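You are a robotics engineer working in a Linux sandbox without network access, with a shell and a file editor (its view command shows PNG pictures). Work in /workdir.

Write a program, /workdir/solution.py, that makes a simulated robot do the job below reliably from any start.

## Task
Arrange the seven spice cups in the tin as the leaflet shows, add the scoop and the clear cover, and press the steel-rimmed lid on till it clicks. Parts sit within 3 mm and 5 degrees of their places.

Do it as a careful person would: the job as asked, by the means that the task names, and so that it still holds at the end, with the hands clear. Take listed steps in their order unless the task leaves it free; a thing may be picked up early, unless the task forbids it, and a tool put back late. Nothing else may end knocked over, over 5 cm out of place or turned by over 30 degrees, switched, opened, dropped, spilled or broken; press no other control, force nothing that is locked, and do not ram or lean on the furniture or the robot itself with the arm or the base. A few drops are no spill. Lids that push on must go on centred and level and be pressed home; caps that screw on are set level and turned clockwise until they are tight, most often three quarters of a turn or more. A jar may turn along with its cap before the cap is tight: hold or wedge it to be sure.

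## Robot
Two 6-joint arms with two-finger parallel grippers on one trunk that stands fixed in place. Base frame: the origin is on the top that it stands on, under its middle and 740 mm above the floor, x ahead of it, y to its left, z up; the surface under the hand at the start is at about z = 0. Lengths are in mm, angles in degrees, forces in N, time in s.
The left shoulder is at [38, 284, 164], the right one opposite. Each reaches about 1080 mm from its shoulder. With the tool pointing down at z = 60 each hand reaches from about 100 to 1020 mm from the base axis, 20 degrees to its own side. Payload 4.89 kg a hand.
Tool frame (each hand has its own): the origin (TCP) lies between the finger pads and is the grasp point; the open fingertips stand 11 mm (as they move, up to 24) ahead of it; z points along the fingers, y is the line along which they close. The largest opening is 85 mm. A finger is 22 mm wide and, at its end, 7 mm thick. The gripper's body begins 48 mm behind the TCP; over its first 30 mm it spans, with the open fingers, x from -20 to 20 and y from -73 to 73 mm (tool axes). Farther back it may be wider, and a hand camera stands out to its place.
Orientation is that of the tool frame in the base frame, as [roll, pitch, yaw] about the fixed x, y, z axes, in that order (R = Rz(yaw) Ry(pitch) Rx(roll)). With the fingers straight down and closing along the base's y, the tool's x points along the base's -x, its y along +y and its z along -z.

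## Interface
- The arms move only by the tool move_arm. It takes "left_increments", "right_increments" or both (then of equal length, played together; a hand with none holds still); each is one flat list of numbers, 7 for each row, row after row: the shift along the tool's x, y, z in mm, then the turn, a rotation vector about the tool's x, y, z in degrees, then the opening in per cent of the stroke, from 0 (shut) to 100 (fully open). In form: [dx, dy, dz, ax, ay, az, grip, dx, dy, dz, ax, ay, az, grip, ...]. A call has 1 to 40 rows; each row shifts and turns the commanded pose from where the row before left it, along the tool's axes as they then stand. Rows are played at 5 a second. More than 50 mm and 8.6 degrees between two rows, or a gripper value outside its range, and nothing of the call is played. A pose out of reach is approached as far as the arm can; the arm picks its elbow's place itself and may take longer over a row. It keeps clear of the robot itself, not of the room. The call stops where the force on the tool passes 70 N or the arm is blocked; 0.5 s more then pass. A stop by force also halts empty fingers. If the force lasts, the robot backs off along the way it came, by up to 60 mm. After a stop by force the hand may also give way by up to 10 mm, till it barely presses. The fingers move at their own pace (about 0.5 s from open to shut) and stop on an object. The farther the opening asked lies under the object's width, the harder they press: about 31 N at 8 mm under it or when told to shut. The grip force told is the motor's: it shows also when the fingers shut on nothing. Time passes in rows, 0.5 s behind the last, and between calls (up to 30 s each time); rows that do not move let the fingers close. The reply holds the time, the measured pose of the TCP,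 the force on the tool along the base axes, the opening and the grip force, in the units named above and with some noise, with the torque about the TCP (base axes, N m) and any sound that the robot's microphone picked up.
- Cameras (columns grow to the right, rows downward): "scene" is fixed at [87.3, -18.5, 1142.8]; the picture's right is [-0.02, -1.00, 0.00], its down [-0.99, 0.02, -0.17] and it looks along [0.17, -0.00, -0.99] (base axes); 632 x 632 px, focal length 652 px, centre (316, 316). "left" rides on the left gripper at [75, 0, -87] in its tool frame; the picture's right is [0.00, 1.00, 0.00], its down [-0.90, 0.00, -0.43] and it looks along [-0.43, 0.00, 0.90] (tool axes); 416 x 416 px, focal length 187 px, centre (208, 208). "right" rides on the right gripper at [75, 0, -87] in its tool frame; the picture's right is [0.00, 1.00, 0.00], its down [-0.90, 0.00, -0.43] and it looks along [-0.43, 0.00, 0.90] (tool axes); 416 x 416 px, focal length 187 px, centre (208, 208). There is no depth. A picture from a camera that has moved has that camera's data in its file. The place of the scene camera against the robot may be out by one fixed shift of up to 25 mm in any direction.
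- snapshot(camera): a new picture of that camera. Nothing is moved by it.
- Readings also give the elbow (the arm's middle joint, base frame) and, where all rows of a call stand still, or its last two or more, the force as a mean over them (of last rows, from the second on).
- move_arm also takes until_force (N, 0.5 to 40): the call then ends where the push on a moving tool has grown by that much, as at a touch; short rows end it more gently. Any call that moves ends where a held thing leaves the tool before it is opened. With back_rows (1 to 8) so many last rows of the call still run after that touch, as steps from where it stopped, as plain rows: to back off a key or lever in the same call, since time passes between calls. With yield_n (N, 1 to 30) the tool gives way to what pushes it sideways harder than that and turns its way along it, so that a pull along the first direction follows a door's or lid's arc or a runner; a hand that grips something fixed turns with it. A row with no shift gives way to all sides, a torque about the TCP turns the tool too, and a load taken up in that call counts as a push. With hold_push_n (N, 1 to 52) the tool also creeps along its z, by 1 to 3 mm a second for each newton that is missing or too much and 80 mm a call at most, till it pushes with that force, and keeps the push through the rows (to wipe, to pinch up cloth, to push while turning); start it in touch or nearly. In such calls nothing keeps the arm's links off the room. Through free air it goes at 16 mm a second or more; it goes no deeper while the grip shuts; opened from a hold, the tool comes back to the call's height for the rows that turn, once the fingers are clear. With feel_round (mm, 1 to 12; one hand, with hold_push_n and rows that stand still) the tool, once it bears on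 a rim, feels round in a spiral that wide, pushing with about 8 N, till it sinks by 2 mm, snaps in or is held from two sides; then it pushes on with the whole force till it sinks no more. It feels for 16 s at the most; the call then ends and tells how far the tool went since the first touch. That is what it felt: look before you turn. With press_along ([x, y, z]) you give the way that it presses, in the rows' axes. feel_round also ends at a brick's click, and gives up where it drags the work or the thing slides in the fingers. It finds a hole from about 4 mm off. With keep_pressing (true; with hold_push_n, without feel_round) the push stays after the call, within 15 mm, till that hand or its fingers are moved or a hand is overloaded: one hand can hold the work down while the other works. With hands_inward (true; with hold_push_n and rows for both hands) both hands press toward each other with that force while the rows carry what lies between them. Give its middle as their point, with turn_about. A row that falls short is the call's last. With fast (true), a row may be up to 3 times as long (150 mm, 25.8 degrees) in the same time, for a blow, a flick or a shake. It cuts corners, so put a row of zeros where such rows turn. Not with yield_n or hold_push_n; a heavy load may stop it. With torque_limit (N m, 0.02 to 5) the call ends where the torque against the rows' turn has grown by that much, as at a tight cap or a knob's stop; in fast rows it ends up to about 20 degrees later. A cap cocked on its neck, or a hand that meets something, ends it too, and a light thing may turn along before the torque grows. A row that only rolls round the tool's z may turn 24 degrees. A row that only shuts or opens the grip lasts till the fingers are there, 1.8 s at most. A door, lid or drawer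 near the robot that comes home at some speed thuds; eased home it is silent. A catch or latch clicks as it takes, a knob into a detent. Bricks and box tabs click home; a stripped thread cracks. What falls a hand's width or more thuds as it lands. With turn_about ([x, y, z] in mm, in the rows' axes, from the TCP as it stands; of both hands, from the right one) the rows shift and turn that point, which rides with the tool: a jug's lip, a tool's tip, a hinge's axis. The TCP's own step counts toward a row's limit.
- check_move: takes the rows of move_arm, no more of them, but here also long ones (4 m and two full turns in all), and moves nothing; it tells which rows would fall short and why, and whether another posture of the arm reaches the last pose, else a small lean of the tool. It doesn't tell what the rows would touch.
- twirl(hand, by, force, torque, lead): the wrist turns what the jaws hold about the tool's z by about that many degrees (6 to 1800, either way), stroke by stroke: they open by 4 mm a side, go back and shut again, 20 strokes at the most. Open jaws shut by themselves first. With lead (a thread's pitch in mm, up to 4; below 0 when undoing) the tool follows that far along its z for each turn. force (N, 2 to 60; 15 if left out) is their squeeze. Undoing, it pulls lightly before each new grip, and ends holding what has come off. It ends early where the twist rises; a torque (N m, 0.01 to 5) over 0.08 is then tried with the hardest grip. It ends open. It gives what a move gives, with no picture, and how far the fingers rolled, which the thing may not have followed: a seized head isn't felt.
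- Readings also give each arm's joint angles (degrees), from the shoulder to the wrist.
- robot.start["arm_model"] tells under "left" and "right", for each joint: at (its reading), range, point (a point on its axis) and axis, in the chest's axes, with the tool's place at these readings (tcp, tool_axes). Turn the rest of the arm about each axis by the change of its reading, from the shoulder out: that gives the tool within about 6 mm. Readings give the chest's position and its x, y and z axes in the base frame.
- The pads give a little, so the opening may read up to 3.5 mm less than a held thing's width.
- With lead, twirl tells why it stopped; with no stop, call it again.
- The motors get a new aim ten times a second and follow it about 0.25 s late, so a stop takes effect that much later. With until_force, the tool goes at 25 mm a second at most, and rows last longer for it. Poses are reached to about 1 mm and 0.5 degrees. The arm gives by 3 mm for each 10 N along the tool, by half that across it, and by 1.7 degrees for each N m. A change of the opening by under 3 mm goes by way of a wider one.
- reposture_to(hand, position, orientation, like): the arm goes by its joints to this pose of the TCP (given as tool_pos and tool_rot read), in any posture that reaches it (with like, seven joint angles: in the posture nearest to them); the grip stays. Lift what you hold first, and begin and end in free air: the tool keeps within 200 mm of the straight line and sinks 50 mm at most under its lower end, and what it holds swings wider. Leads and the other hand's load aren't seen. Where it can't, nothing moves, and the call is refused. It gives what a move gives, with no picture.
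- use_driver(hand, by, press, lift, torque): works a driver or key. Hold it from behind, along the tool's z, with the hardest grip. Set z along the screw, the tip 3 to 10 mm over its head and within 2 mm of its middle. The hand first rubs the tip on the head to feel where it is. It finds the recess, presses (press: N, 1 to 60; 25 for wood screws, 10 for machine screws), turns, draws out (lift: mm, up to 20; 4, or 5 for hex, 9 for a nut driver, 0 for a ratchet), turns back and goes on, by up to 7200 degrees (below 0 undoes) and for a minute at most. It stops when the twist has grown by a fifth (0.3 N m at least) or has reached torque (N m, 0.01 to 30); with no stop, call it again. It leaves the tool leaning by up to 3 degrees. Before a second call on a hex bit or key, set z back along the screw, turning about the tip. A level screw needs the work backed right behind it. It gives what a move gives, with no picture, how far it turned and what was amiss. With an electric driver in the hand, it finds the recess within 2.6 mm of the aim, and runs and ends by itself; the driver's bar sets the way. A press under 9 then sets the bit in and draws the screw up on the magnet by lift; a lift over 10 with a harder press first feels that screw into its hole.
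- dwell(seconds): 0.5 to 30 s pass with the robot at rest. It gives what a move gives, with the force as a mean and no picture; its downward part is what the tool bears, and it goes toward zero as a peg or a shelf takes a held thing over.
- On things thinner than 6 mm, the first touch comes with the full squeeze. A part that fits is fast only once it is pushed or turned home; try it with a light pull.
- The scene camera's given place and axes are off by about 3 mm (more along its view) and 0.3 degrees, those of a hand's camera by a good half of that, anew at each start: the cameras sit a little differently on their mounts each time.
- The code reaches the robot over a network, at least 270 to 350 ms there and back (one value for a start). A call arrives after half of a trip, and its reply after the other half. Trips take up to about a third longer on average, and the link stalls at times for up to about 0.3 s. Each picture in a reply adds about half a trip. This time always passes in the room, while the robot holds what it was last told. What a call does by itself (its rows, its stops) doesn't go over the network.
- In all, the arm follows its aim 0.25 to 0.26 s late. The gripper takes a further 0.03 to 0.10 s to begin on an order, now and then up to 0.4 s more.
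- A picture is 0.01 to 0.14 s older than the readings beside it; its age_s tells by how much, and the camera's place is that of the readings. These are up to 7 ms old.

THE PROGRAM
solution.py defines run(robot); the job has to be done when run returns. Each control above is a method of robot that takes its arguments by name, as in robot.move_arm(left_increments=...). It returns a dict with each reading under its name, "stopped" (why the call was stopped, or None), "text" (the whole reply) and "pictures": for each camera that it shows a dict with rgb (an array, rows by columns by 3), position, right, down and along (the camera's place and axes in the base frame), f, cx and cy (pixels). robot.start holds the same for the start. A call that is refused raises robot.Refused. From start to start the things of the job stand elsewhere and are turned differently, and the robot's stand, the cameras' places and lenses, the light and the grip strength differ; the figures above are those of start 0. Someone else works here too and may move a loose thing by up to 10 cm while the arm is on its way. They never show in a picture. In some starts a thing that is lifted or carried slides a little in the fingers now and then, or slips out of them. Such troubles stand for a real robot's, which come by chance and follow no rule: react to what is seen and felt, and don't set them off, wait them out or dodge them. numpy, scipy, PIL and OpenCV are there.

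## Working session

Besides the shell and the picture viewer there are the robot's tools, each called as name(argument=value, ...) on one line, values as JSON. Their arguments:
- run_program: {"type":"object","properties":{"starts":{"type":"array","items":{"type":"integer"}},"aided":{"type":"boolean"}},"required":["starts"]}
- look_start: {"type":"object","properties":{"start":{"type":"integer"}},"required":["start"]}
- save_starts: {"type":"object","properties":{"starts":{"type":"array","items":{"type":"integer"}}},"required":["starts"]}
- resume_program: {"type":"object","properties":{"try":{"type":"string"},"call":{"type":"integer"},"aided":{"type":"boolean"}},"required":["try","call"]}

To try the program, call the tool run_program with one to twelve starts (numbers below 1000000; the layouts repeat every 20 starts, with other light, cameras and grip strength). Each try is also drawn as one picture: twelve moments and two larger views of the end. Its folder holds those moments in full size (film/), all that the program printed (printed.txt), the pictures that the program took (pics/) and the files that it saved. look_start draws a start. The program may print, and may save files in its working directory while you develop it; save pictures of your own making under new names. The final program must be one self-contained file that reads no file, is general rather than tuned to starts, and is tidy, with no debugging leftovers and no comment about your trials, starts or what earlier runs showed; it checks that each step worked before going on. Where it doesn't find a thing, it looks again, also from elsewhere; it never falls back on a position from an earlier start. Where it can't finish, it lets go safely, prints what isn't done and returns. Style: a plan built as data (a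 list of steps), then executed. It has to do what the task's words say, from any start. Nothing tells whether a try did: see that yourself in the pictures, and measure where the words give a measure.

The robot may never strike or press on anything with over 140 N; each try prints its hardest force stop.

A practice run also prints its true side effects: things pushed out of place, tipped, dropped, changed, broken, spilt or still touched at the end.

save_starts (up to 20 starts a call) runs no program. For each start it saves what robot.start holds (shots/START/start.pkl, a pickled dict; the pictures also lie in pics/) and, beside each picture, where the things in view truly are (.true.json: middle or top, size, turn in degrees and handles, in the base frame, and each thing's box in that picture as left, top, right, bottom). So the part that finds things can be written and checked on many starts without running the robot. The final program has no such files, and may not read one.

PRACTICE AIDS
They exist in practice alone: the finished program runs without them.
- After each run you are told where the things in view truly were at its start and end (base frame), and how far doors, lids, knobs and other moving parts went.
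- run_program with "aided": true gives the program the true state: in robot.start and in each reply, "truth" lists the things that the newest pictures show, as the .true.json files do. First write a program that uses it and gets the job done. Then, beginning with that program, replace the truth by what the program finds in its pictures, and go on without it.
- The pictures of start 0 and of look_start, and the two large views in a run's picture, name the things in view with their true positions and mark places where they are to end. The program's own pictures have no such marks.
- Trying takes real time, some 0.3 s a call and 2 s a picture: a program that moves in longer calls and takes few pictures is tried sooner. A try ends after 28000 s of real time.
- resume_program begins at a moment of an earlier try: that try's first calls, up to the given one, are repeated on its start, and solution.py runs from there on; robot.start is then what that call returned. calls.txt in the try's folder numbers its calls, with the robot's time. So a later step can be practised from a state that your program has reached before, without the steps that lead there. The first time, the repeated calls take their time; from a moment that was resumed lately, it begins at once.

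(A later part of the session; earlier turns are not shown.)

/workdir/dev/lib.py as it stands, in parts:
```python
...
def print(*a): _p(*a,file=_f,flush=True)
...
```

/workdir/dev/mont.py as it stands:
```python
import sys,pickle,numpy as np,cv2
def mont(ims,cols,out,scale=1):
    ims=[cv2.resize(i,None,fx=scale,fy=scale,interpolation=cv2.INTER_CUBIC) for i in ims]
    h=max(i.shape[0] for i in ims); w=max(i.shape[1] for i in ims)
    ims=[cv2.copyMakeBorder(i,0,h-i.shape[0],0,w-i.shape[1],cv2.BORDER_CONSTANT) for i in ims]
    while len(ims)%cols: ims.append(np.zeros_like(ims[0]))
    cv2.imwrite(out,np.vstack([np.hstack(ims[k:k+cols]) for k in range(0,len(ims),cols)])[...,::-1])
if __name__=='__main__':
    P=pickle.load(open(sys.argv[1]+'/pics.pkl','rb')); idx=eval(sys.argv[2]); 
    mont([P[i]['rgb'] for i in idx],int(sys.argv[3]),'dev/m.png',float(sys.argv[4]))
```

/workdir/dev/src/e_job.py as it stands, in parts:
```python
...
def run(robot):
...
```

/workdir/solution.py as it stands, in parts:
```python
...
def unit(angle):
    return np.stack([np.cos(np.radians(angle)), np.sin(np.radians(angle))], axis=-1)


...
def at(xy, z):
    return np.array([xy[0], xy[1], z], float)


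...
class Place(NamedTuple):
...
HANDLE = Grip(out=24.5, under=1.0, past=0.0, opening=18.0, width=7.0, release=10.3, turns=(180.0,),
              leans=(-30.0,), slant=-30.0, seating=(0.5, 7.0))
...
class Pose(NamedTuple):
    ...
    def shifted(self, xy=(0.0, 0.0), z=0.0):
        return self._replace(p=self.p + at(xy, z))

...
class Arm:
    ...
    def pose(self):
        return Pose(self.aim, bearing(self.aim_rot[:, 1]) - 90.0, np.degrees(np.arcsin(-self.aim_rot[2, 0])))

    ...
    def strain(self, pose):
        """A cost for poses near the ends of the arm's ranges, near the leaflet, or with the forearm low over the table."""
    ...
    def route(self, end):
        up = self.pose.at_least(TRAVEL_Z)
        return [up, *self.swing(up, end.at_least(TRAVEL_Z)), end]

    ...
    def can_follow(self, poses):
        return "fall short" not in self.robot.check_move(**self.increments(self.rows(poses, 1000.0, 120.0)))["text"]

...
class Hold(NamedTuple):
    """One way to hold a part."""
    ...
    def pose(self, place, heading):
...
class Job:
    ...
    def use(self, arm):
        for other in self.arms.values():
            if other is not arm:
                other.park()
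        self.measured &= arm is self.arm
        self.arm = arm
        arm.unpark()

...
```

run_program(starts=[130,131,132,133,134,135,136,137,138,139])

```text
start 130: the program ran to its end; ended at 893 s after 513 calls; force stops 0; side effects: none; picture: runs/042_start130/film.png
truly, at the start (base frame, mm): round spice tin middle [369.0, -38.0, 36.0], turned -87.0 degrees; salt cup middle [307.0, 171.0, 25.0], turned 7.0 degrees; turmeric cup middle [192.0, -2.0, 21.0], turned 145.0 degrees; mustard seed cup middle [454.0, 331.0, 25.0], turned 95.0 degrees; chilli cup middle [129.0, 106.0, 21.0], turned -146.0 degrees; fennel cup middle [277.0, 316.0, 25.0], turned 95.0 degrees; cumin cup middle [401.0, 241.0, 25.0], turned 32.0 degrees; sesame cup middle [109.0, 245.0, 21.0], turned 103.0 degrees; spice scoop middle [518.0, 2.0, 8.0], turned -89.0 degrees; clear inner cover middle [282.0, -303.0, 15.0], turned 77.0 degrees; steel-rimmed lid middle [485.0, -350.0, 23.0], turned 77.0 degrees; stone mortar middle [700.0, -490.0, 45.0], turned -90.0 degrees; spice tin leaflet middle [660.0, 59.0, 133.0], turned -89.0 degrees; lid middle [690.0, -640.0, 126.0], turned -90.0 degrees; long maroon tray middle [388.0, -327.0, 7.0], turned -103.0 degrees; square blue tray middle [373.0, 235.0, 7.0], turned -85.0 degrees
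truly, at the end (base frame, mm): round spice tin middle [369.0, -37.0, 36.0], turned -87.0 degrees; salt cup middle [369.0, -37.0, 25.0], turned -5.0 degrees; turmeric cup middle [370.0, -97.0, 25.0], turned 91.0 degrees; mustard seed cup middle [422.0, -66.0, 25.0], turned 54.0 degrees; chilli cup middle [421.0, -7.0, 25.0], turned 166.0 degrees; fennel cup middle [370.0, 23.0, 25.0], turned 113.0 degrees; cumin cup middle [318.0, -7.0, 25.0], turned -57.0 degrees; sesame cup middle [318.0, -67.0, 25.0], turned 44.0 degrees; spice scoop middle [369.0, -37.0, 36.0], turned -90.0 degrees; clear inner cover middle [369.0, -36.0, 57.0], turned 47.0 degrees; steel-rimmed lid middle [369.0, -37.0, 79.0], turned 117.0 degrees; spice tin leaflet middle [660.0, 59.0, 133.0], turned -89.0 degrees; square blue tray middle [373.0, 235.0, 7.0], turned -85.0 degrees; long maroon tray middle [388.0, -327.0, 7.0], turned -103.0 degrees
The tin is filled and its lid has clicked home.

start 131: the program ran to its end; ended at 1199 s after 669 calls; force stops 0; side effects: none; picture: runs/042_start131/film.png
truly, at the start (base frame, mm): round spice tin middle [355.0, -35.0, 36.0], turned -92.0 degrees; salt cup middle [449.0, 126.0, 25.0], turned 90.0 degrees; turmeric cup middle [118.0, 176.0, 21.0], turned -87.0 degrees; mustard seed cup middle [449.0, 304.0, 25.0], turned 90.0 degrees; chilli cup middle [158.0, -46.0, 21.0], turned 7.0 degrees; fennel cup middle [271.0, 304.0, 25.0], turned 90.0 degrees; cumin cup middle [346.0, 197.0, 25.0], turned 149.0 degrees; sesame cup middle [360.0, 304.0, 25.0], turned 90.0 degrees; spice scoop middle [518.0, 7.0, 8.0], turned 119.0 degrees; clear inner cover middle [292.0, -310.0, 15.0], turned 90.0 degrees; steel-rimmed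 lid middle [500.0, -310.0, 23.0], turned 90.0 degrees; stone mortar middle [700.0, -490.0, 45.0], turned -90.0 degrees; spice tin leaflet middle [655.0, 112.0, 133.0], turned -89.0 degrees; lid middle [690.0, -640.0, 126.0], turned -90.0 degrees; long maroon tray middle [400.0, -310.0, 7.0], turned -90.0 degrees; square blue tray middle [360.0, 215.0, 7.0], turned -90.0 degrees
truly, at the end (base frame, mm): round spice tin middle [355.0, -38.0, 36.0], turned -91.0 degrees; salt cup middle [355.0, -38.0, 25.0], turned 84.0 degrees; turmeric cup middle [355.0, -98.0, 25.0], turned -77.0 degrees; mustard seed cup middle [407.0, -67.0, 25.0], turned 51.0 degrees; chilli cup middle [407.0, -8.0, 25.0], turned -17.0 degrees; fennel cup middle [354.0, 22.0, 25.0], turned 141.0 degrees; cumin cup middle [303.0, -8.0, 25.0], turned 46.0 degrees; sesame cup middle [303.0, -68.0, 25.0], turned 79.0 degrees; spice scoop middle [355.0, -38.0, 36.0], turned -89.0 degrees; clear inner cover middle [355.0, -37.0, 57.0], turned 60.0 degrees; steel-rimmed lid middle [355.0, -38.0, 79.0], turned -150.0 degrees; square blue tray middle [360.0, 215.0, 7.0], turned -90.0 degrees; spice tin leaflet middle [655.0, 112.0, 133.0], turned -89.0 degrees; long maroon tray middle [400.0, -310.0, 7.0], turned -90.0 degrees
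fennel: it is not where it was
The tin is filled and its lid has clicked home.

start 132: the program ran to its end; ended at 1219 s after 670 calls; force stops 0; side effects: none; picture: runs/042_start132/film.png
truly, at the start (base frame, mm): round spice tin middle [276.0, 12.0, 36.0], turned 79.0 degrees; salt cup middle [417.0, 272.0, 25.0], turned 73.0 degrees; turmeric cup middle [289.0, 293.0, 25.0], turned 91.0 degrees; mustard seed cup middle [124.0, 241.0, 21.0], turned 168.0 degrees; chilli cup middle [459.0, -74.0, 21.0], turned 63.0 degrees; fennel cup middle [287.0, 382.0, 25.0], turned 91.0 degrees; cumin cup middle [469.0, 50.0, 21.0], turned -138.0 degrees; sesame cup middle [416.0, 367.0, 25.0], turned -159.0 degrees; spice scoop middle [353.0, 245.0, 12.0], turned 81.0 degrees; clear inner cover middle [269.0, -267.0, 15.0], turned 79.0 degrees; steel-rimmed lid middle [473.0, -307.0, 23.0], turned 79.0 degrees; spice tin leaflet middle [643.0, 88.0, 133.0], turned -93.0 degrees; yellow dishcloth middle [490.0, 556.0, 18.0]; stone mortar middle [700.0, -440.0, 45.0], turned -90.0 degrees; square blue tray middle [378.0, 295.0, 7.0], turned -89.0 degrees; long maroon tray middle [375.0, -288.0, 7.0], turned -101.0 degrees
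truly, at the end (base frame, mm): round spice tin middle [275.0, 11.0, 36.0], turned 78.0 degrees; salt cup middle [276.0, 13.0, 25.0], turned 54.0 degrees; turmeric cup middle [275.0, -48.0, 25.0], turned 135.0 degrees; mustard seed cup middle [328.0, -20.0, 25.0], turned 57.0 degrees; chilli cup middle [328.0, 40.0, 25.0], turned 119.0 degrees; fennel cup middle [277.0, 71.0, 25.0], turned 6.0 degrees; cumin cup middle [224.0, 41.0, 25.0], turned -149.0 degrees; sesame cup middle [224.0, -19.0, 25.0], turned -161.0 degrees; spice scoop middle [274.0, 10.0, 36.0], turned -89.0 degrees; clear inner cover middle [276.0, 11.0, 57.0], turned 49.0 degrees; steel-rimmed lid middle [275.0, 11.0, 79.0], turned 140.0 degrees; square blue tray middle [378.0, 295.0, 7.0], turned -89.0 degrees; long maroon tray middle [375.0, -288.0, 7.0], turned -101.0 degrees; spice tin leaflet middle [643.0, 88.0, 133.0], turned -93.0 degrees
fennel: it is not where it was
The tin is filled and its lid has clicked home.

start 133: the program ran to its end; ended at 1955 s after 1014 calls; force stops 0; side effects: none; picture: runs/042_start133/film.png
truly, at the start (base frame, mm): round spice tin middle [309.0, -49.0, 36.0], turned -95.0 degrees; salt cup middle [399.0, 126.0, 25.0], turned 90.0 degrees; turmeric cup middle [221.0, 215.0, 25.0], turned 90.0 degrees; mustard seed cup middle [399.0, 304.0, 25.0], turned 90.0 degrees; fennel cup middle [221.0, 304.0, 25.0], turned 90.0 degrees; cumin cup middle [399.0, 215.0, 25.0], turned 90.0 degrees; sesame cup middle [310.0, 304.0, 25.0], turned 90.0 degrees; clear inner cover middle [241.0, -279.0, 15.0], turned 89.0 degrees; steel-rimmed lid middle [449.0, -284.0, 23.0], turned 89.0 degrees; spice tin leaflet middle [593.0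, 82.0, 133.0], turned -87.0 degrees; yellow dishcloth middle [440.0, 506.0, 18.0]; long maroon tray middle [349.0, -281.0, 7.0], turned -91.0 degrees
truly, at the end (base frame, mm): round spice tin middle [310.0, -50.0, 36.0], turned -94.0 degrees; salt cup middle [310.0, -50.0, 25.0], turned 84.0 degrees; turmeric cup middle [311.0, -109.0, 25.0], turned 108.0 degrees; mustard seed cup middle [363.0, -80.0, 25.0], turned -1.0 degrees; chilli cup middle [362.0, -19.0, 25.0], turned -36.0 degrees; fennel cup middle [310.0, 9.0, 25.0], turned 111.0 degrees; cumin cup middle [259.0, -19.0, 25.0], turned 179.0 degrees; sesame cup middle [259.0, -79.0, 25.0], turned 100.0 degrees; clear inner cover middle [241.0, -279.0, 15.0], turned 89.0 degrees; steel-rimmed lid middle [449.0, -284.0, 23.0], turned 89.0 degrees; long maroon tray middle [349.0, -281.0, 7.0], turned -91.0 degrees; spice tin leaflet middle [593.0, 82.0, 133.0], turned -87.0 degrees; square blue tray middle [310.0, 215.0, 7.0], turned -90.0 degrees
chilli: it is not where it was
Not done: scoop, cover, lid

start 134: the program ran to its end; ended at 984 s after 535 calls; force stops 0; side effects: none; picture: runs/042_start134/film.png
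truly, at the start (base frame, mm): round spice tin middle [401.0, -2.0, 36.0], turned 167.0 degrees; salt cup middle [449.0, 176.0, 25.0], turned 90.0 degrees; turmeric cup middle [243.0, 42.0, 21.0], turned 82.0 degrees; mustard seed cup middle [449.0, 354.0, 25.0], turned 90.0 degrees; chilli cup middle [271.0, 176.0, 25.0], turned 90.0 degrees; fennel cup middle [271.0, 354.0, 25.0], turned 90.0 degrees; cumin cup middle [449.0, 265.0, 25.0], turned 90.0 degrees; sesame cup middle [132.0, 212.0, 21.0], turned 90.0 degrees; spice scoop middle [174.0, 66.0, 8.0], turned -90.0 degrees; clear inner cover middle [303.0, -247.0, 15.0], turned 92.0 degrees; steel-rimmed lid middle [511.0, -241.0, 23.0], turned 92.0 degrees; long maroon tray middle [411.0, -244.0, 7.0], turned -88.0 degrees; spice tin leaflet middle [655.0, 106.0, 133.0], turned -91.0 degrees; square blue tray middle [360.0, 265.0, 7.0], turned -90.0 degrees; stone mortar middle [700.0, -440.0, 45.0], turned -90.0 degrees; yellow dishcloth middle [490.0, 556.0, 18.0]
truly, at the end (base frame, mm): round spice tin middle [401.0, -3.0, 36.0], turned 166.0 degrees; salt cup middle [401.0, -3.0, 25.0], turned 82.0 degrees; turmeric cup middle [401.0, -62.0, 25.0], turned 15.0 degrees; mustard seed cup middle [453.0, -33.0, 25.0], turned 38.0 degrees; chilli cup middle [453.0, 26.0, 25.0], turned 51.0 degrees; fennel cup middle [402.0, 57.0, 25.0], turned 111.0 degrees; cumin cup middle [350.0, 27.0, 25.0], turned -12.0 degrees; sesame cup middle [348.0, -32.0, 25.0], turned 34.0 degrees; spice scoop middle [400.0, -4.0, 36.0], turned -89.0 degrees; clear inner cover middle [402.0, -3.0, 57.0], turned 172.0 degrees; steel-rimmed lid middle [401.0, -3.0, 79.0], turned 171.0 degrees; spice tin leaflet middle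 [655.0, 106.0, 133.0], turned -91.0 degrees; long maroon tray middle [411.0, -244.0, 7.0], turned -88.0 degrees; square blue tray middle [360.0, 265.0, 7.0], turned -90.0 degrees
The tin is filled and its lid has clicked home.

start 135: the program ran to its end; ended at 1108 s after 601 calls; force stops 0; side effects: none; picture: runs/042_start135/film.png
truly, at the start (base frame, mm): round spice tin middle [423.0, 12.0, 36.0], turned 82.0 degrees; salt cup middle [456.0, 196.0, 25.0], turned 89.0 degrees; turmeric cup middle [170.0, 238.0, 21.0], turned -56.0 degrees; mustard seed cup middle [458.0, 374.0, 25.0], turned 89.0 degrees; chilli cup middle [287.0, 223.0, 25.0], turned -176.0 degrees; fennel cup middle [280.0, 376.0, 25.0], turned 89.0 degrees; cumin cup middle [259.0, 60.0, 21.0], turned 60.0 degrees; sesame cup middle [369.0, 375.0, 25.0], turned 89.0 degrees; spice scoop middle [286.0, 293.0, 12.0], turned -22.0 degrees; clear inner cover middle [297.0, -240.0, 15.0], turned 90.0 degrees; steel-rimmed lid middle [505.0, -240.0, 23.0], turned 90.0 degrees; yellow dishcloth middle [490.0, 556.0, 18.0]; spice tin leaflet middle [653.0, 117.0, 133.0], turned -87.0 degrees; red checked cloth middle [302.0, 570.0, 24.0]; square blue tray middle [368.0, 286.0, 7.0], turned -91.0 degrees; long maroon tray middle [405.0, -240.0, 7.0], turned -90.0 degrees
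truly, at the end (base frame, mm): round spice tin middle [423.0, 12.0, 36.0], turned 82.0 degrees; salt cup middle [422.0, 12.0, 25.0], turned 65.0 degrees; turmeric cup middle [422.0, -48.0, 25.0], turned -47.0 degrees; mustard seed cup middle [475.0, -18.0, 25.0], turned 40.0 degrees; chilli cup middle [474.0, 42.0, 25.0], turned -132.0 degrees; fennel cup middle [423.0, 73.0, 25.0], turned 69.0 degrees; cumin cup middle [371.0, 42.0, 25.0], turned 56.0 degrees; sesame cup middle [371.0, -18.0, 25.0], turned 88.0 degrees; spice scoop middle [423.0, 11.0, 36.0], turned -90.0 degrees; clear inner cover middle [423.0, 11.0, 57.0], turned 170.0 degrees; steel-rimmed lid middle [423.0, 12.0, 79.0], turned 170.0 degrees; spice tin leaflet middle [653.0, 117.0, 133.0], turned -87.0 degrees; long maroon tray middle [405.0, -240.0, 7.0], turned -90.0 degrees; square blue tray middle [368.0, 286.0, 7.0], turned -91.0 degrees
The tin is filled and its lid has clicked home.

start 136: the program ran to its end; ended at 1025 s after 569 calls; force stops 0; side effects: none; picture: runs/042_start136/film.png
truly, at the start (base frame, mm): round spice tin middle [324.0, 58.0, 36.0], turned -95.0 degrees; salt cup middle [399.0, 226.0, 25.0], turned 90.0 degrees; turmeric cup middle [221.0, 315.0, 25.0], turned 90.0 degrees; mustard seed cup middle [399.0, 404.0, 25.0], turned 90.0 degrees; chilli cup middle [221.0, 226.0, 25.0], turned 90.0 degrees; fennel cup middle [163.0, 116.0, 21.0], turned 95.0 degrees; cumin cup middle [399.0, 315.0, 25.0], turned 90.0 degrees; sesame cup middle [310.0, 404.0, 25.0], turned 90.0 degrees; spice scoop middle [62.0, 273.0, 8.0], turned 105.0 degrees; clear inner cover middle [237.0, -177.0, 15.0], turned 90.0 degrees; steel-rimmed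 lid middle [445.0, -178.0, 23.0], turned 90.0 degrees; red checked cloth middle [252.0, 620.0, 24.0]; spice tin leaflet middle [579.0, 216.0, 133.0], turned -88.0 degrees; yellow dishcloth middle [440.0, 606.0, 18.0]; long maroon tray middle [345.0, -177.0, 7.0], turned -90.0 degrees; square blue tray middle [310.0, 315.0, 7.0], turned -90.0 degrees
truly, at the end (base frame, mm): round spice tin middle [324.0, 58.0, 36.0], turned -95.0 degrees; salt cup middle [324.0, 59.0, 25.0], turned 67.0 degrees; turmeric cup middle [324.0, 0.0, 25.0], turned 125.0 degrees; mustard seed cup middle [376.0, 28.0, 25.0], turned 41.0 degrees; chilli cup middle [375.0, 89.0, 25.0], turned 50.0 degrees; fennel cup middle [325.0, 119.0, 25.0], turned 112.0 degrees; cumin cup middle [273.0, 89.0, 25.0], turned -169.0 degrees; sesame cup middle [272.0, 29.0, 25.0], turned -51.0 degrees; spice scoop middle [324.0, 58.0, 36.0], turned -90.0 degrees; clear inner cover middle [324.0, 59.0, 57.0], turned 150.0 degrees; steel-rimmed lid middle [324.0, 58.0, 79.0], turned 129.0 degrees; spice tin leaflet middle [579.0, 216.0, 133.0], turned -88.0 degrees; long maroon tray middle [345.0, -177.0, 7.0], turned -90.0 degrees; square blue tray middle [310.0, 315.0, 7.0], turned -90.0 degrees
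The tin is filled and its lid has clicked home.

start 137: the program ran to its end; ended at 992 s after 557 calls; force stops 0; side effects: none; picture: runs/042_start137/film.png
truly, at the start (base frame, mm): round spice tin middle [159.0, -205.0, 36.0], turned 102.0 degrees; salt cup middle [400.0, -120.0, 21.0], turned 72.0 degrees; turmeric cup middle [327.0, 67.0, 25.0], turned 46.0 degrees; mustard seed cup middle [451.0, 168.0, 25.0], turned 91.0 degrees; chilli cup middle [462.0, -247.0, 21.0], turned 36.0 degrees; fennel cup middle [273.0, 166.0, 25.0], turned 91.0 degrees; cumin cup middle [440.0, 5.0, 25.0], turned -124.0 degrees; sesame cup middle [362.0, 167.0, 25.0], turned 91.0 degrees; spice scoop middle [153.0, 74.0, 8.0], turned -53.0 degrees; clear inner cover middle [296.0, -451.0, 15.0], turned 91.0 degrees; steel-rimmed lid middle [504.0, -449.0, 23.0], turned 91.0 degrees; spice tin leaflet middle [650.0, -26.0, 133.0], turned -89.0 degrees; square blue tray middle [363.0, 78.0, 7.0], turned -89.0 degrees; long maroon tray middle [404.0, -450.0, 7.0], turned -89.0 degrees
truly, at the end (base frame, mm): round spice tin middle [156.0, -207.0, 36.0], turned 100.0 degrees; salt cup middle [156.0, -207.0, 25.0], turned 60.0 degrees; turmeric cup middle [155.0, -267.0, 25.0], turned 9.0 degrees; mustard seed cup middle [207.0, -238.0, 25.0], turned 73.0 degrees; chilli cup middle [208.0, -178.0, 25.0], turned 106.0 degrees; fennel cup middle [157.0, -148.0, 25.0], turned 4.0 degrees; cumin cup middle [105.0, -178.0, 25.0], turned -136.0 degrees; sesame cup middle [104.0, -236.0, 25.0], turned -51.0 degrees; spice scoop middle [156.0, -208.0, 36.0], turned -91.0 degrees; clear inner cover middle [157.0, -208.0, 57.0], turned -170.0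 degrees; steel-rimmed lid middle [156.0, -207.0, 79.0], turned 140.0 degrees; long maroon tray middle [404.0, -450.0, 7.0], turned -89.0 degrees; square blue tray middle [363.0, 78.0, 7.0], turned -89.0 degrees
salt: it is not where it was
The tin is filled and its lid has clicked home.

start 138: the program ran to its end; ended at 950 s after 544 calls; force stops 0; side effects: none; picture: runs/042_start138/film.png
truly, at the start (base frame, mm): round spice tin middle [283.0, -95.0, 36.0], turned -6.0 degrees; salt cup middle [471.0, -76.0, 21.0], turned -59.0 degrees; turmeric cup middle [83.0, 91.0, 21.0], turned 134.0 degrees; mustard seed cup middle [449.0, 254.0, 25.0], turned 90.0 degrees; chilli cup middle [347.0, 122.0, 25.0], turned 129.0 degrees; fennel cup middle [271.0, 254.0, 25.0], turned 90.0 degrees; cumin cup middle [168.0, 199.0, 21.0], turned -46.0 degrees; sesame cup middle [360.0, 254.0, 25.0], turned 90.0 degrees; spice scoop middle [412.0, 338.0, 8.0], turned -143.0 degrees; clear inner cover middle [298.0, -331.0, 15.0], turned 91.0 degrees; steel-rimmed lid middle [506.0, -329.0, 23.0], turned 91.0 degrees; yellow dishcloth middle [490.0, 456.0, 18.0]; long maroon tray middle [406.0, -330.0, 7.0], turned -89.0 degrees; spice tin leaflet middle [664.0, 30.0, 133.0], turned -91.0 degrees; red checked cloth middle [302.0, 470.0, 24.0]; square blue tray middle [360.0, 165.0, 7.0], turned -90.0 degrees
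truly, at the end (base frame, mm): round spice tin middle [284.0, -96.0, 36.0], turned -5.0 degrees; salt cup middle [284.0, -96.0, 25.0], turned -44.0 degrees; turmeric cup middle [283.0, -156.0, 25.0], turned 139.0 degrees; mustard seed cup middle [335.0, -125.0, 25.0], turned 2.0 degrees; chilli cup middle [335.0, -67.0, 25.0], turned 101.0 degrees; fennel cup middle [284.0, -36.0, 25.0], turned 112.0 degrees; cumin cup middle [232.0, -66.0, 25.0], turned -157.0 degrees; sesame cup middle [232.0, -127.0, 25.0], turned 107.0 degrees; spice scoop middle [285.0, -98.0, 36.0], turned -90.0 degrees; clear inner cover middle [283.0, -97.0, 57.0], turned 60.0 degrees; steel-rimmed lid middle [284.0, -96.0, 79.0], turned 121.0 degrees; long maroon tray middle [406.0, -330.0, 7.0], turned -89.0 degrees; square blue tray middle [360.0, 165.0, 7.0], turned -90.0 degrees; spice tin leaflet middle [664.0, 30.0, 133.0], turned -91.0 degrees
sesame: it is not where it was
The tin is filled and its lid has clicked home.

start 139: the program ran to its end; ended at 995 s after 556 calls; force stops 0; side effects: none; picture: runs/042_start139/film.png
truly, at the start (base frame, mm): round spice tin middle [391.0, -53.0, 36.0], turned -93.0 degrees; salt cup middle [449.0, 126.0, 25.0], turned 90.0 degrees; turmeric cup middle [159.0, -81.0, 21.0], turned 124.0 degrees; mustard seed cup middle [449.0, 304.0, 25.0], turned 90.0 degrees; chilli cup middle [271.0, 126.0, 25.0], turned 90.0 degrees; fennel cup middle [217.0, 24.0, 21.0], turned -112.0 degrees; cumin cup middle [137.0, 139.0, 21.0], turned -118.0 degrees; sesame cup middle [360.0, 304.0, 25.0], turned 90.0 degrees; spice scoop middle [450.0, 396.0, 8.0], turned 81.0 degrees; clear inner cover middle [298.0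, -289.0, 15.0], turned 91.0 degrees; steel-rimmed lid middle [505.0, -286.0, 23.0], turned 91.0 degrees; spice tin leaflet middle [625.0, 72.0, 133.0], turned -94.0 degrees; long maroon tray middle [406.0, -287.0, 7.0], turned -89.0 degrees; yellow dishcloth middle [490.0, 506.0, 18.0]; square blue tray middle [360.0, 215.0, 7.0], turned -90.0 degrees; red checked cloth middle [302.0, 520.0, 24.0]
truly, at the end (base frame, mm): round spice tin middle [393.0, -55.0, 36.0], turned -92.0 degrees; salt cup middle [393.0, -55.0, 25.0], turned 85.0 degrees; turmeric cup middle [393.0, -114.0, 25.0], turned 154.0 degrees; mustard seed cup middle [445.0, -84.0, 25.0], turned 50.0 degrees; chilli cup middle [445.0, -24.0, 25.0], turned 60.0 degrees; fennel cup middle [394.0, 5.0, 25.0], turned -77.0 degrees; cumin cup middle [341.0, -25.0, 25.0], turned 130.0 degrees; sesame cup middle [342.0, -85.0, 25.0], turned 51.0 degrees; spice scoop middle [394.0, -56.0, 36.0], turned -91.0 degrees; clear inner cover middle [394.0, -54.0, 57.0], turned 61.0 degrees; steel-rimmed lid middle [393.0, -55.0, 79.0], turned 120.0 degrees; spice tin leaflet middle [625.0, 72.0, 133.0], turned -94.0 degrees; long maroon tray middle [406.0, -287.0, 7.0], turned -89.0 degrees; square blue tray middle [360.0, 215.0, 7.0], turned -90.0 degrees
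The tin is filled and its lid has clicked home.
```

View /workdir/runs/042_start133/film.png

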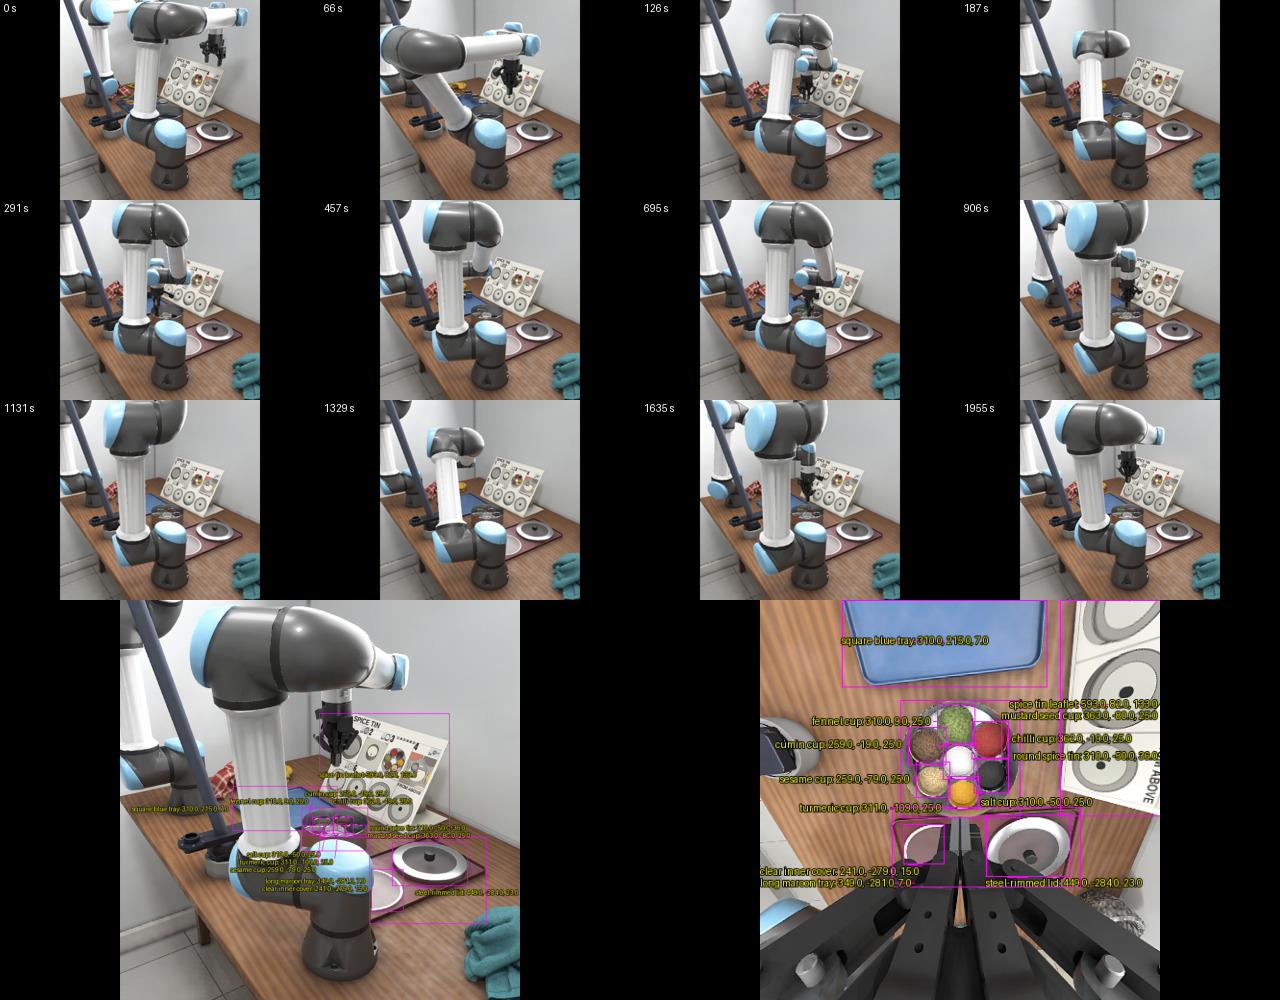

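```bash
cp -r /workdir/dev/src /workdir/dev/old/src_042; cd /workdir/runs/042_start133; ls . film; ls pics | wc -l; ls pics | tail -4; cat printed.txt; sed -n 1,6p calls.txt | cut -c1-300; cat pics/$(ls pics | grep json | tail -1)
```

```text
.:
calls.txt
film
film.png
pics
printed.txt
solution.py

film:
00_0s.png
01_66s.png
02_126s.png
03_187s.png
04_291s.png
05_457s.png
06_695s.png
07_906s.png
08_1131s.png
09_1329s.png
10_1635s.png
11_1955s.png
386
990_right.json
990_right.png
993_right.json
993_right.png
chilli: it is not where it was
Not done: scoop, cover, lid
1 8.7 s move_arm
2 9.0 s check_move
3 12.4 s move_arm
4 12.8 s snapshot
5 13.3 s check_move
6 19.8 s move_arm
{"position": [219.6, 245.1, 156.2], "right": [-1.0, -0.0027, 0.0011], "down": [-0.002, 0.9031, 0.4295], "along": [-0.0022, 0.4295, -0.9031], "f": 187.2, "cx": 208.0, "cy": 208.0, "age_s": 0.053}
```

```bash
cd /workdir/dev; cat > rp.py <<'E'
import sys,glob,json,cv2,numpy as np,os
from mont import mont
def load(run):
    a,b=run.split('.'); d=glob.glob(f'/workdir/runs/{int(a):03d}_start{b}')[0]
    out={}
    for f in glob.glob(d+'/pics/*.json'):
        n,side=os.path.basename(f)[:-5].split('_',1)
        if side not in('left','right'): continue
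        p={k:np.array(v) if isinstance(v,list) else v for k,v in json.load(open(f)).items()}
        p['rgb']=cv2.imread(f[:-5]+'.png')[...,::-1].copy(); p['side']=side; out[int(n)]=p
    return dict(sorted(out.items()))
if __name__=='__main__':
    P=load(sys.argv[1]); lo,hi=int(sys.argv[2]),int(sys.argv[3])
    ks=[k for k in P if lo<=k<=hi]
    for k in ks: print(k,P[k]['side'],P[k]['position'],round(np.degrees(np.arctan2(P[k]['along'][1],P[k]['along'][0]))))
    if len(sys.argv)>4: mont([cv2.putText(P[k]['rgb'][:300].copy(),str(k),(3,14),0,.5,(255,255,0),1) for k in ks],int(sys.argv[4]),'/workdir/dev/m.png',float(sys.argv[5]))
E
python3 rp.py 42.133 440 600 4 0.75; grep -h "spice scoop" ../runs/036_start113/log.txt | head -3; grep -A12 "STEP scoop" ../runs/036_start113/log.txt | cut -c1-160 | head -40; grep "see scoop" ../runs/036_start113/log.txt | head -2
```

```text
440 right [234.4 -40.5 236.8] -5
443 right [317.1  27.1 236.9] -95
456 right [319.1  25.9 236.5] -96
459 right [235.9 -41.1 236.5] -6
462 right [ 303.1 -123.6  236.8] 84
465 right [385.1 -55.9 236.8] 175
478 right [385.5 -57.5 236.6] 174
481 right [ 302.6 -124.6  236.5] 84
484 right [235.9 -42.1 236.3] -5
487 right [318.3  26.  237. ] -95
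500 right [386.4 -55.5 236.4] 175
503 right [ 303.7 -123.7  237.2] 85
506 right [236.2 -41.5 236.4] -6
509 right [319.1  26.4 237.5] -96
517 right [302.4 357.  193. ] 161
520 right [284.9 364.1 152.5] 162
537 right [385.2 -55.4 236.1] 175
541 right [ 304.7 -123.2  236. ] 85
544 right [236.8 -41.5 236.4] -5
547 right [318.6  26.5 236.3] -95
554 left [384.7 -35.  236.9] -168
557 left [295.8  22.3 202.2] -78
560 left [238.5 -66.  236.3] 12
564 left [ 326.5 -124.1  202.2] 102
567 left [ 305.6 -125.1  237.3] 86
570 left [235.  -46.6 236.7] -3
573 left [313.7  24.1 236.7] -92
576 left [384.8 -55.3 236.9] 177
586 right [219.3 230.  196.5] 90
589 right [221.4 248.  156.2] 90
    T spice scoop [399.0, 116.0, 12.0] -90.0 0
    T spice scoop [310.0, -51.0, 96.0] -89.0 1
    T spice scoop [310.0, -50.0, 36.0] -90.0 0
STEP scoop 1
  cannot right Pose(p=array([189. , 394.7,  99.5]), yaw=np.float64(521.5), lean=np.float64(-30.0))
  choice right None
ASIDE scoop Place(foot=array([230.6, 380.8,   0.8]), heading=np.float64(341.5), up=array([0., 0., 1.]))
  choice right [  0.  180.    0.  341.5 -90. ]
  m 740.6 r 16  [230.5 380.9 108.5] -198.4 w 34.2 F [-0.1, 1.1, 1.4] 
  pic 80 approach pick scoop
    rec 1 scoo 0.71 h0.75 rest 0.36
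    see scoop [231.2 380.5   0.9] 342.5 err [ 0.7 -0.   0.9]
  m 744.8 r 9 {'until_force': 4.0} [212.6 386.2  63.8] -197.4 w 34.2 F [-0.1, -0.2, 0.0] 
  pic 81 approach pick scoop
    rec 1 scoo 0.71 h0.67 rest 0.32
    see scoop [230.9 380.4   0.1] 343.0 err [ 0.4 -0.2  0.1]
--
STEP scoop 2
  m 781.0 r 16  [307.8 -49.3 150. ] -185.4 w 0.0 F [0.9, -0.1, 0.3] 
    T spice scoop [399.0, 116.0, 12.0] -90.0 0
  pic 82 circle_tin inspect scoop
  m 785.8 r 16  [309.2 -48.9 151. ] 84.6 w 0.0 F [0.2, 0.1, 0.4] 
  pic 83 circle_tin inspect scoop
  m 790.5 r 16  [308.3 -48.4 150.6] -5.2 w 0.0 F [0.0, -0.9, -0.4] 
  pic 84 circle_tin inspect scoop
  m 795.3 r 16  [308.7 -48.  151.1] -95.2 w 0.0 F [-0.4, 0.0, -0.4] 
  pic 85 circle_tin inspect scoop
    see tin [308.7 -49.6   0. ]  err [0.7 0.4 0. ]
    rec 4 salt 0.82 0.5/5.6 | sesa 0.76 0.8/3.6 | cumi 0.72 0.4/3.3 | fenn 0.77 0.2/5.0 | chil 0.78 0.4/14.0 | must 0.69 0.7/3.9 | turm 0.84 0.6/8.6 rest 0.19
    see salt [310.2 -49.2   4.7]  err [1.2 0.8 0.7]
--
STEP scoop 3
  choice right [ 24.5 180.  -30.  -90.  -90. ]
  m 804.8 r 28  [400.  169.1 105. ] -270.0 w 17.9 F [-0.6, -0.5, -0.4] 
  pic 86 approach pick scoop
    rec 1 scoo 0.71 h0.80 rest 0.35
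    see scoop [399.4 129.    5. ] 270.0 err [0.4 1.  1. ]
  m 809.0 r 8 {'until_force': 4.0} [399.  174.8  67.1] -269.9 w 17.9 F [-0.1, 0.7, -0.3] 
  pic 87 approach pick scoop
    rec 1 scoo 0.77 h0.78 rest 0.30
    see scoop [399.3 128.9   4.5] 270.0 err [0.3 0.9 0.5]
    see scoop [399.3 128.9   4.5] 270.0 err [0.3 0.9 0.5]
  m 814.9 r 19 {'until_force': 4.0} [399.4 118.6  66.3] -270.0 w 17.9 F [-0.6, -0.2, 0.3] 
    see scoop [230.6 380.8   0.8] 341.5 err [0.  0.3 0.8]
    see scoop [231.2 380.5   0.9] 342.5 err [ 0.7 -0.   0.9]
```

View /workdir/dev/m.png

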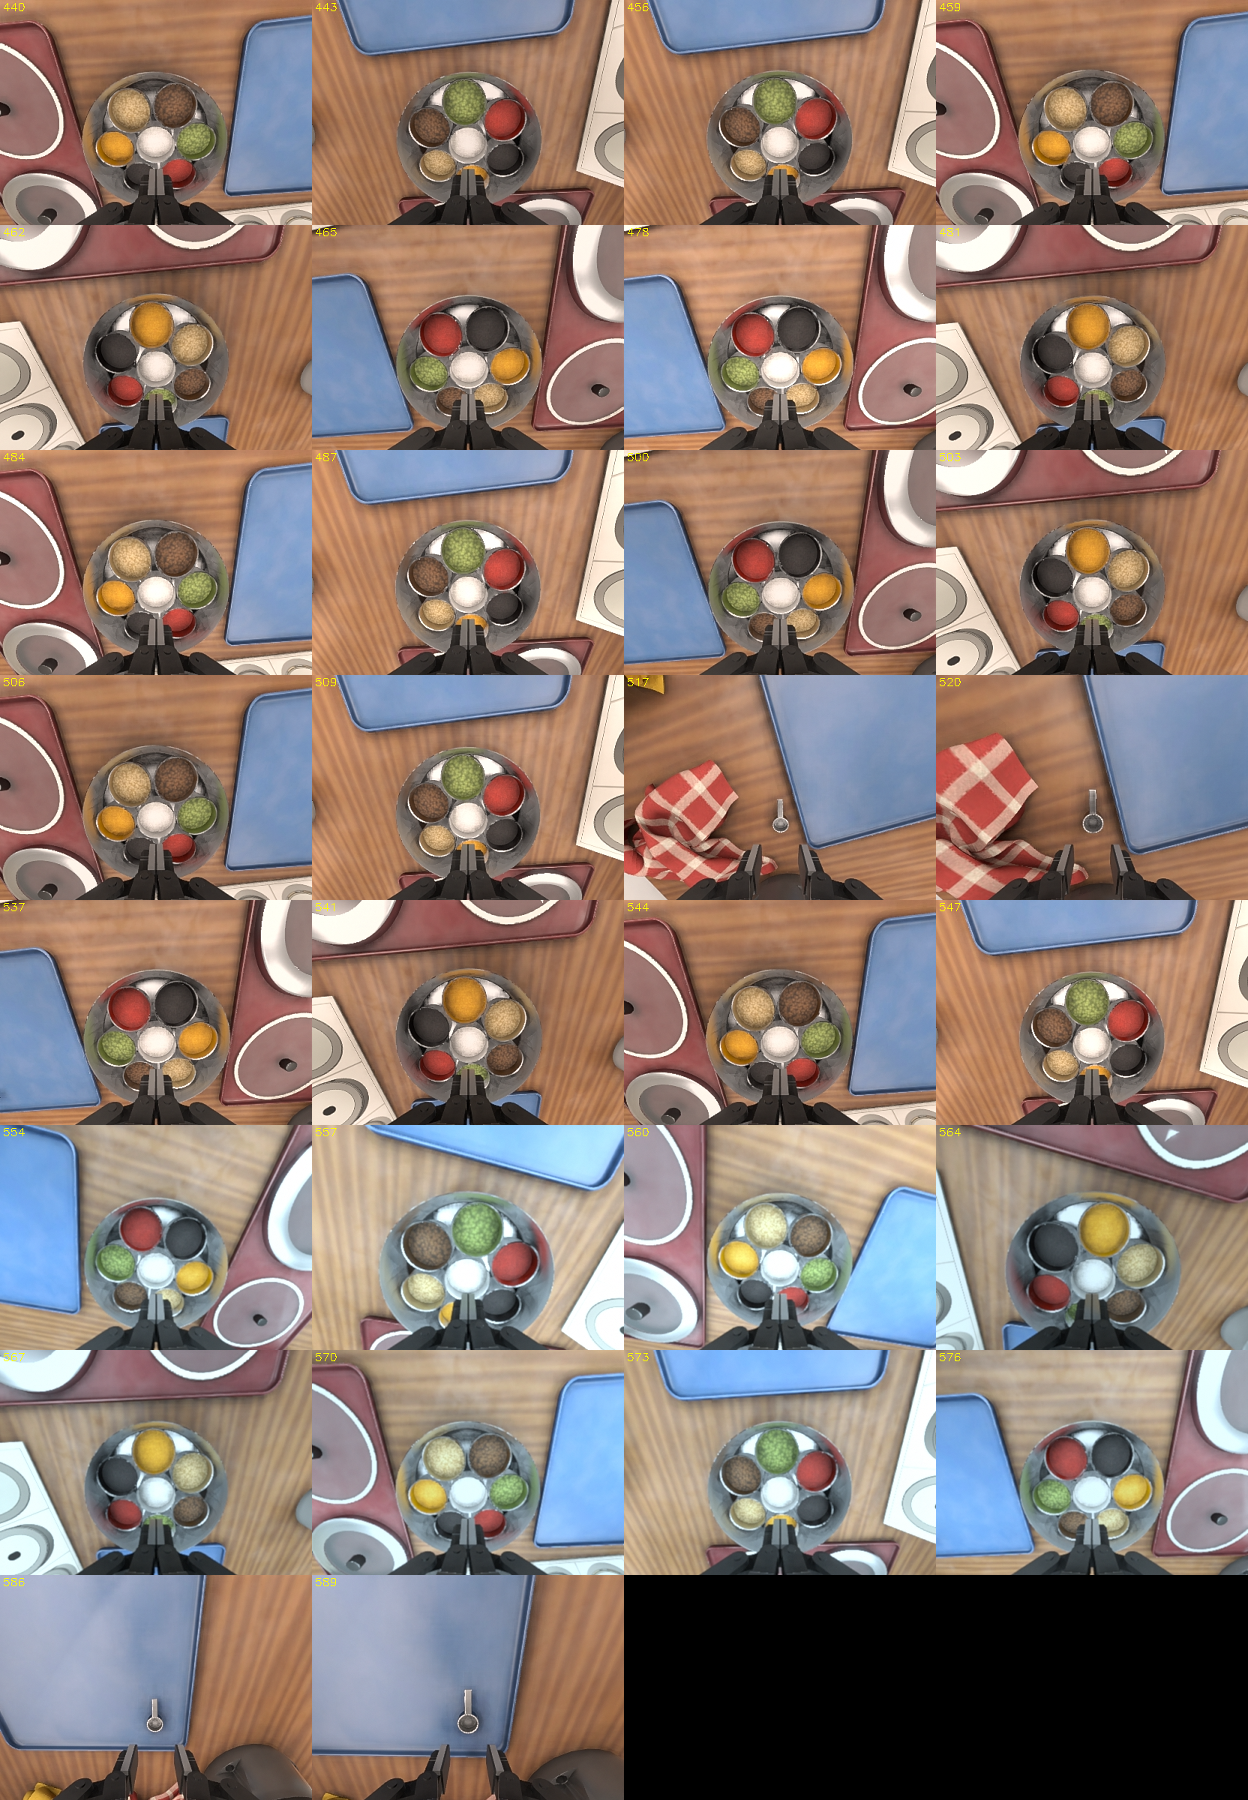

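```bash
cd /workdir/dev; sed -n 545,604p ../runs/042_start133/calls.txt | awk '{printf "%s:%s ",$1,$4}'; echo; python3 rp.py 42.133 590 1014 | awk '$5+0<200 || $6+0<200' | grep -E " 15[0-9]\.| 19[0-9]\." | head; ls old; grep -n -A22 "def set_aside" ../runs/036_start113/solution.py | head -40; python3 - <<'E'
import pickle
L=pickle.load(open('layouts.pk','rb')); print(type(L),len(L)); k=list(L)[0] if isinstance(L,dict) else 0; print(k, L[k])
E
```

```text
545:check_move 546:move_arm 547:move_arm 548:move_arm 549:move_arm 550:move_arm 551:move_arm 552:move_arm 553:check_move 554:move_arm 555:snapshot 556:check_move 557:move_arm 558:snapshot 559:check_move 560:move_arm 561:snapshot 562:check_move 563:move_arm 564:snapshot 565:check_move 566:move_arm 567:move_arm 568:move_arm 569:check_move 570:move_arm 571:snapshot 572:check_move 573:move_arm 574:snapshot 575:check_move 576:move_arm 577:snapshot 578:check_move 579:move_arm 580:snapshot 581:check_move 582:move_arm 583:move_arm 584:move_arm 585:check_move 586:check_move 587:check_move 588:check_move 589:move_arm 590:snapshot 591:check_move 592:move_arm 593:snapshot 594:move_arm 595:move_arm 596:move_arm 597:move_arm 598:move_arm 599:move_arm 600:check_move 601:move_arm 602:move_arm 603:move_arm 604:move_arm 
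644 right [220.3 229.2 195.7] 91
647 right [222.5 248.4 156.7] 92
701 right [219.8 228.5 196.3] 90
704 right [219.8 248.  155.9] 90
760 right [219.9 230.  195.8] 90
763 right [220.2 247.9 155.5] 90
819 right [221.9 227.8 195.9] 90
822 right [222.4 247.  156.3] 90
876 right [219.8 228.  196. ] 90
879 right [221.8 247.6 156.6] 90
src_020
src_026
src_028
src_034
src_036
src_038
src_040
src_042
817:    def set_aside(self, step):
818-        """Stands a part upright outside the tin, where one of about its size stood."""
819-        part, tilted = step.part, self.seen[step.part].tilt > 0.0
820-        if part == "scoop":
821-            grips = [BOWL, BOWL_FOOT] if tilted else [HANDLE, BOWL_TOP] if self.in_tin(part) else [BOWL]
822-        else:
823-            grips = [BODY] if tilted and SHAPES[part] is CUP else [step.grip]
824-
825-        def cost(foot):
826-            return (min(self.cost_over(arm, foot) for arm in self.arms.values())
827-                    + 10.0 * max(0.0, SHAPES[part].reach + 45.0 + 40.0 * tilted - self.room(part, foot)))
828-
829-        spots = [foot for name, foot in self.homes.items() if abs(SHAPES[name].reach - SHAPES[part].reach) < 10.0
830-                 and apart(foot, self.seen["tin"].foot) > TIN.reach]
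831-        if not spots:
832-            raise Setback(f"there is no free spot for the {part}")
833-        goal = Place(min(spots, key=cost))
834-        choice = self.choose(part, grips, goal, step.headings if part == "scoop" and not tilted else ANY_WAY, measure=False)
835-        if choice is None:
836-            raise Setback(f"neither hand can take the {part}")
837-        hold, pick_heading, set_heading = choice
838-        self.pick(hold, pick_heading)
839-        self.carry(hold, hold.pose(goal, set_heading))
<class 'dict'> 20
0 {'round spice tin': {'name': 'round spice tin', 'centre': [335.0, -88.0, 36.0], 'size': [185.0, 185.0, 72.0], 'yaw': -3.0, 'tilt': 0, 'foot_top_z': [0.0, 72.0], 'box': [292, 228, 402, 341]}, 'salt cup': {'name': 'salt cup', 'centre': [449.0, 76.0, 25.0], 'size': [58.0, 58.0, 42.0], 'yaw': 90.0, 'tilt': 0, 'foot_top_z': [4.0, 46.0], 'box': [234, 206, 268, 244]}, 'turmeric cup': {'name': 'turmeric cup', 'centre': [153.0, 104.0, 21.0], 'size': [58.0, 58.0, 42.0], 'yaw': 135.0, 'tilt': 0, 'foot_top_z': [0.0, 42.0], 'box': [216, 376, 252, 411]}, 'mustard seed cup': {'name': 'mustard seed cup', 'centre': [449.0, 254.0, 25.0], 'size': [58.0, 58.0, 42.0], 'yaw': 90.0, 'tilt': 0, 'foot_top_z': [4.0, 46.0], 'box': [131, 208, 169, 246]}, 'chilli cup': {'name': 'chilli cup', 'centre': [271.0, 76.0, 25.0], 'size': [58.0, 58.0, 42.0], 'yaw': 90.0, 'tilt': 0, 'foot_top_z': [4.0, 46.0], 'box': [233, 306, 268, 343]}, 'fennel cup': {'name': 'fennel cup', 'centre': [343.0, 169.0, 25.0], 'size': [58.0, 58.0, 42.0], 'yaw': 38.0, 'tilt': 0, 'foot_top_z': [4.0, 46.0], 'box': [179, 266, 216, 303]}, 'cumin cup': {'name': 'cumin cup', 'centre': [449.0, 165.0, 25.0], 'size': [58.0, 58.0, 42.0], 'yaw': 90.0, 'tilt': 0, 'foot_top_z': [4.0, 46.0], 'box': [183, 207,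 219, 245]}, 'sesame cup': {'name': 'sesame cup', 'centre': [360.0, 254.0, 25.0], 'size': [58.0, 58.0, 42.0], 'yaw': 90.0, 'tilt': 0, 'foot_top_z': [4.0, 46.0], 'box': [130, 257, 168, 294]}, 'spice scoop': {'name': 'spice scoop', 'centre': [168.0, 290.0, 8.0], 'size': [46.0, 22.0, 16.0], 'yaw': -73.0, 'tilt': 0, 'foot_top_z': [0.0, 16.0], 'box': [114, 382, 140, 396]}, 'clear inner cover': {'name': 'clear inner cover', 'centre': [289.0, -355.0, 15.0], 'size': [176.0, 176.0, 21.0], 'yaw': 87.0, 'tilt': 0, 'foot_top_z': [4.0, 25.0], 'box': [447, 264, 548, 363]}, 'steel-rimmed lid': {'name': 'steel-rimmed lid', 'centre': [497.0, -367.0, 23.0], 'size': [193.0, 193.0, 38.0], 'yaw': 87.0, 'tilt': 0, 'foot_top_z': [4.0, 42.0], 'box': [444, 148, 552, 252]}, 'spice tin leaflet': {'name': 'spice tin leaflet', 'centre': [635.0, 33.0, 133.0], 'size': [420.0, 193.0, 265.0], 'yaw': -89.0, 'tilt': 0, 'foot_top_z': [0.0, 265.0], 'box': [121, 14, 402, 185]}, 'square blue tray': {'name': 'square blue tray', 'centre': [360.0, 165.0, 7.0], 'size': [275.0, 275.0, 13.0], 'yaw': -90.0, 'tilt': 0, 'foot_top_z': [0.0, 13.0], 'box': [121, 202, 280, 356]}, 'long maroon tray': {'name': 'long maroon tray', 'centre': [397.0, -361.0, 7.0], 'size': [215.0, 410.0, 13.0], 'yaw': -93.0, 'tilt': 0, 'foot_top_z': [0.0, 13.0], 'box': [435, 142, 561, 371]}, 'yellow dishcloth': {'name': 'yellow dishcloth', 'centre': [490.0, 456.0, 18.0], 'corners': [[424.0, 519.0, 15.0], [478.0, 378.0, 24.0], [552.0, 477.0, 5.0], [499.0, 569.0, 2.0]], 'top_z': 49.0, 'box': [0, 178, 85, 245]}, 'stone mortar': {'name': 'stone mortar', 'centre': [700.0, -540.0, 45.0], 'size': [130.0, 127.0, 90.0], 'yaw': -90.0, 'tilt': 0, 'foot_top_z': [0.0, 90.0]}, 'teal t-shirt': {'name': 'teal t-shirt', 'centre': [369.0, -668.0, 32.0], 'corners':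 [[251.0, -715.0, 8.0], [325.0, -767.0, 2.0], [469.0, -597.0, 3.0], [420.0, -567.0, 4.0]], 'top_z': 111.0}, 'red checked cloth': {'name': 'red checked cloth', 'centre': [302.0, 470.0, 24.0], 'corners': [[204.0, 497.0, 19.0], [205.0, 366.0, 11.0], [382.0, 385.0, 8.0], [328.0, 566.0, 1.0]], 'top_z': 75.0}}
```

```bash
cd /workdir/dev; cat > x_reach.py <<'E'

def run(robot):
    job=Job(robot); hold=Hold("scoop",HANDLE,180.0,-30.0)
    for side in ("right","left"):
        arm=job.arms[side]; job.use(arm); arm.opening=18.
        print(side,arm.base)
        ys=list(range(440,-361,-50))
        print('    ',*[f'{y:5d}' for y in ys])
        for x in range(480,79,-50):
            row=[]
            for y in ys:
                g=hold.pose(Place(at((x,y),2.)),-90.)
                st=g.shifted(max(0.0, hold.overhang + 20.0 - 65 * np.tan(np.radians(31.0 + g.lean)))*unit(g.yaw),hold.depth+65)
                c=arm.strain(g)
                ok=c<3000 and all(arm.can_follow(arm.route(p.shifted(z=-3.))) for p in (st,g))
                row.append(f"{min(c,9999):4.0f}"+(' ' if ok else 'X'))
            print(f'{x:4d}',*row)
E
cat src/[a-e]_*.py x_reach.py > ../solution.py; python3 -m py_compile ../solution.py
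```

```text
(no output)
```

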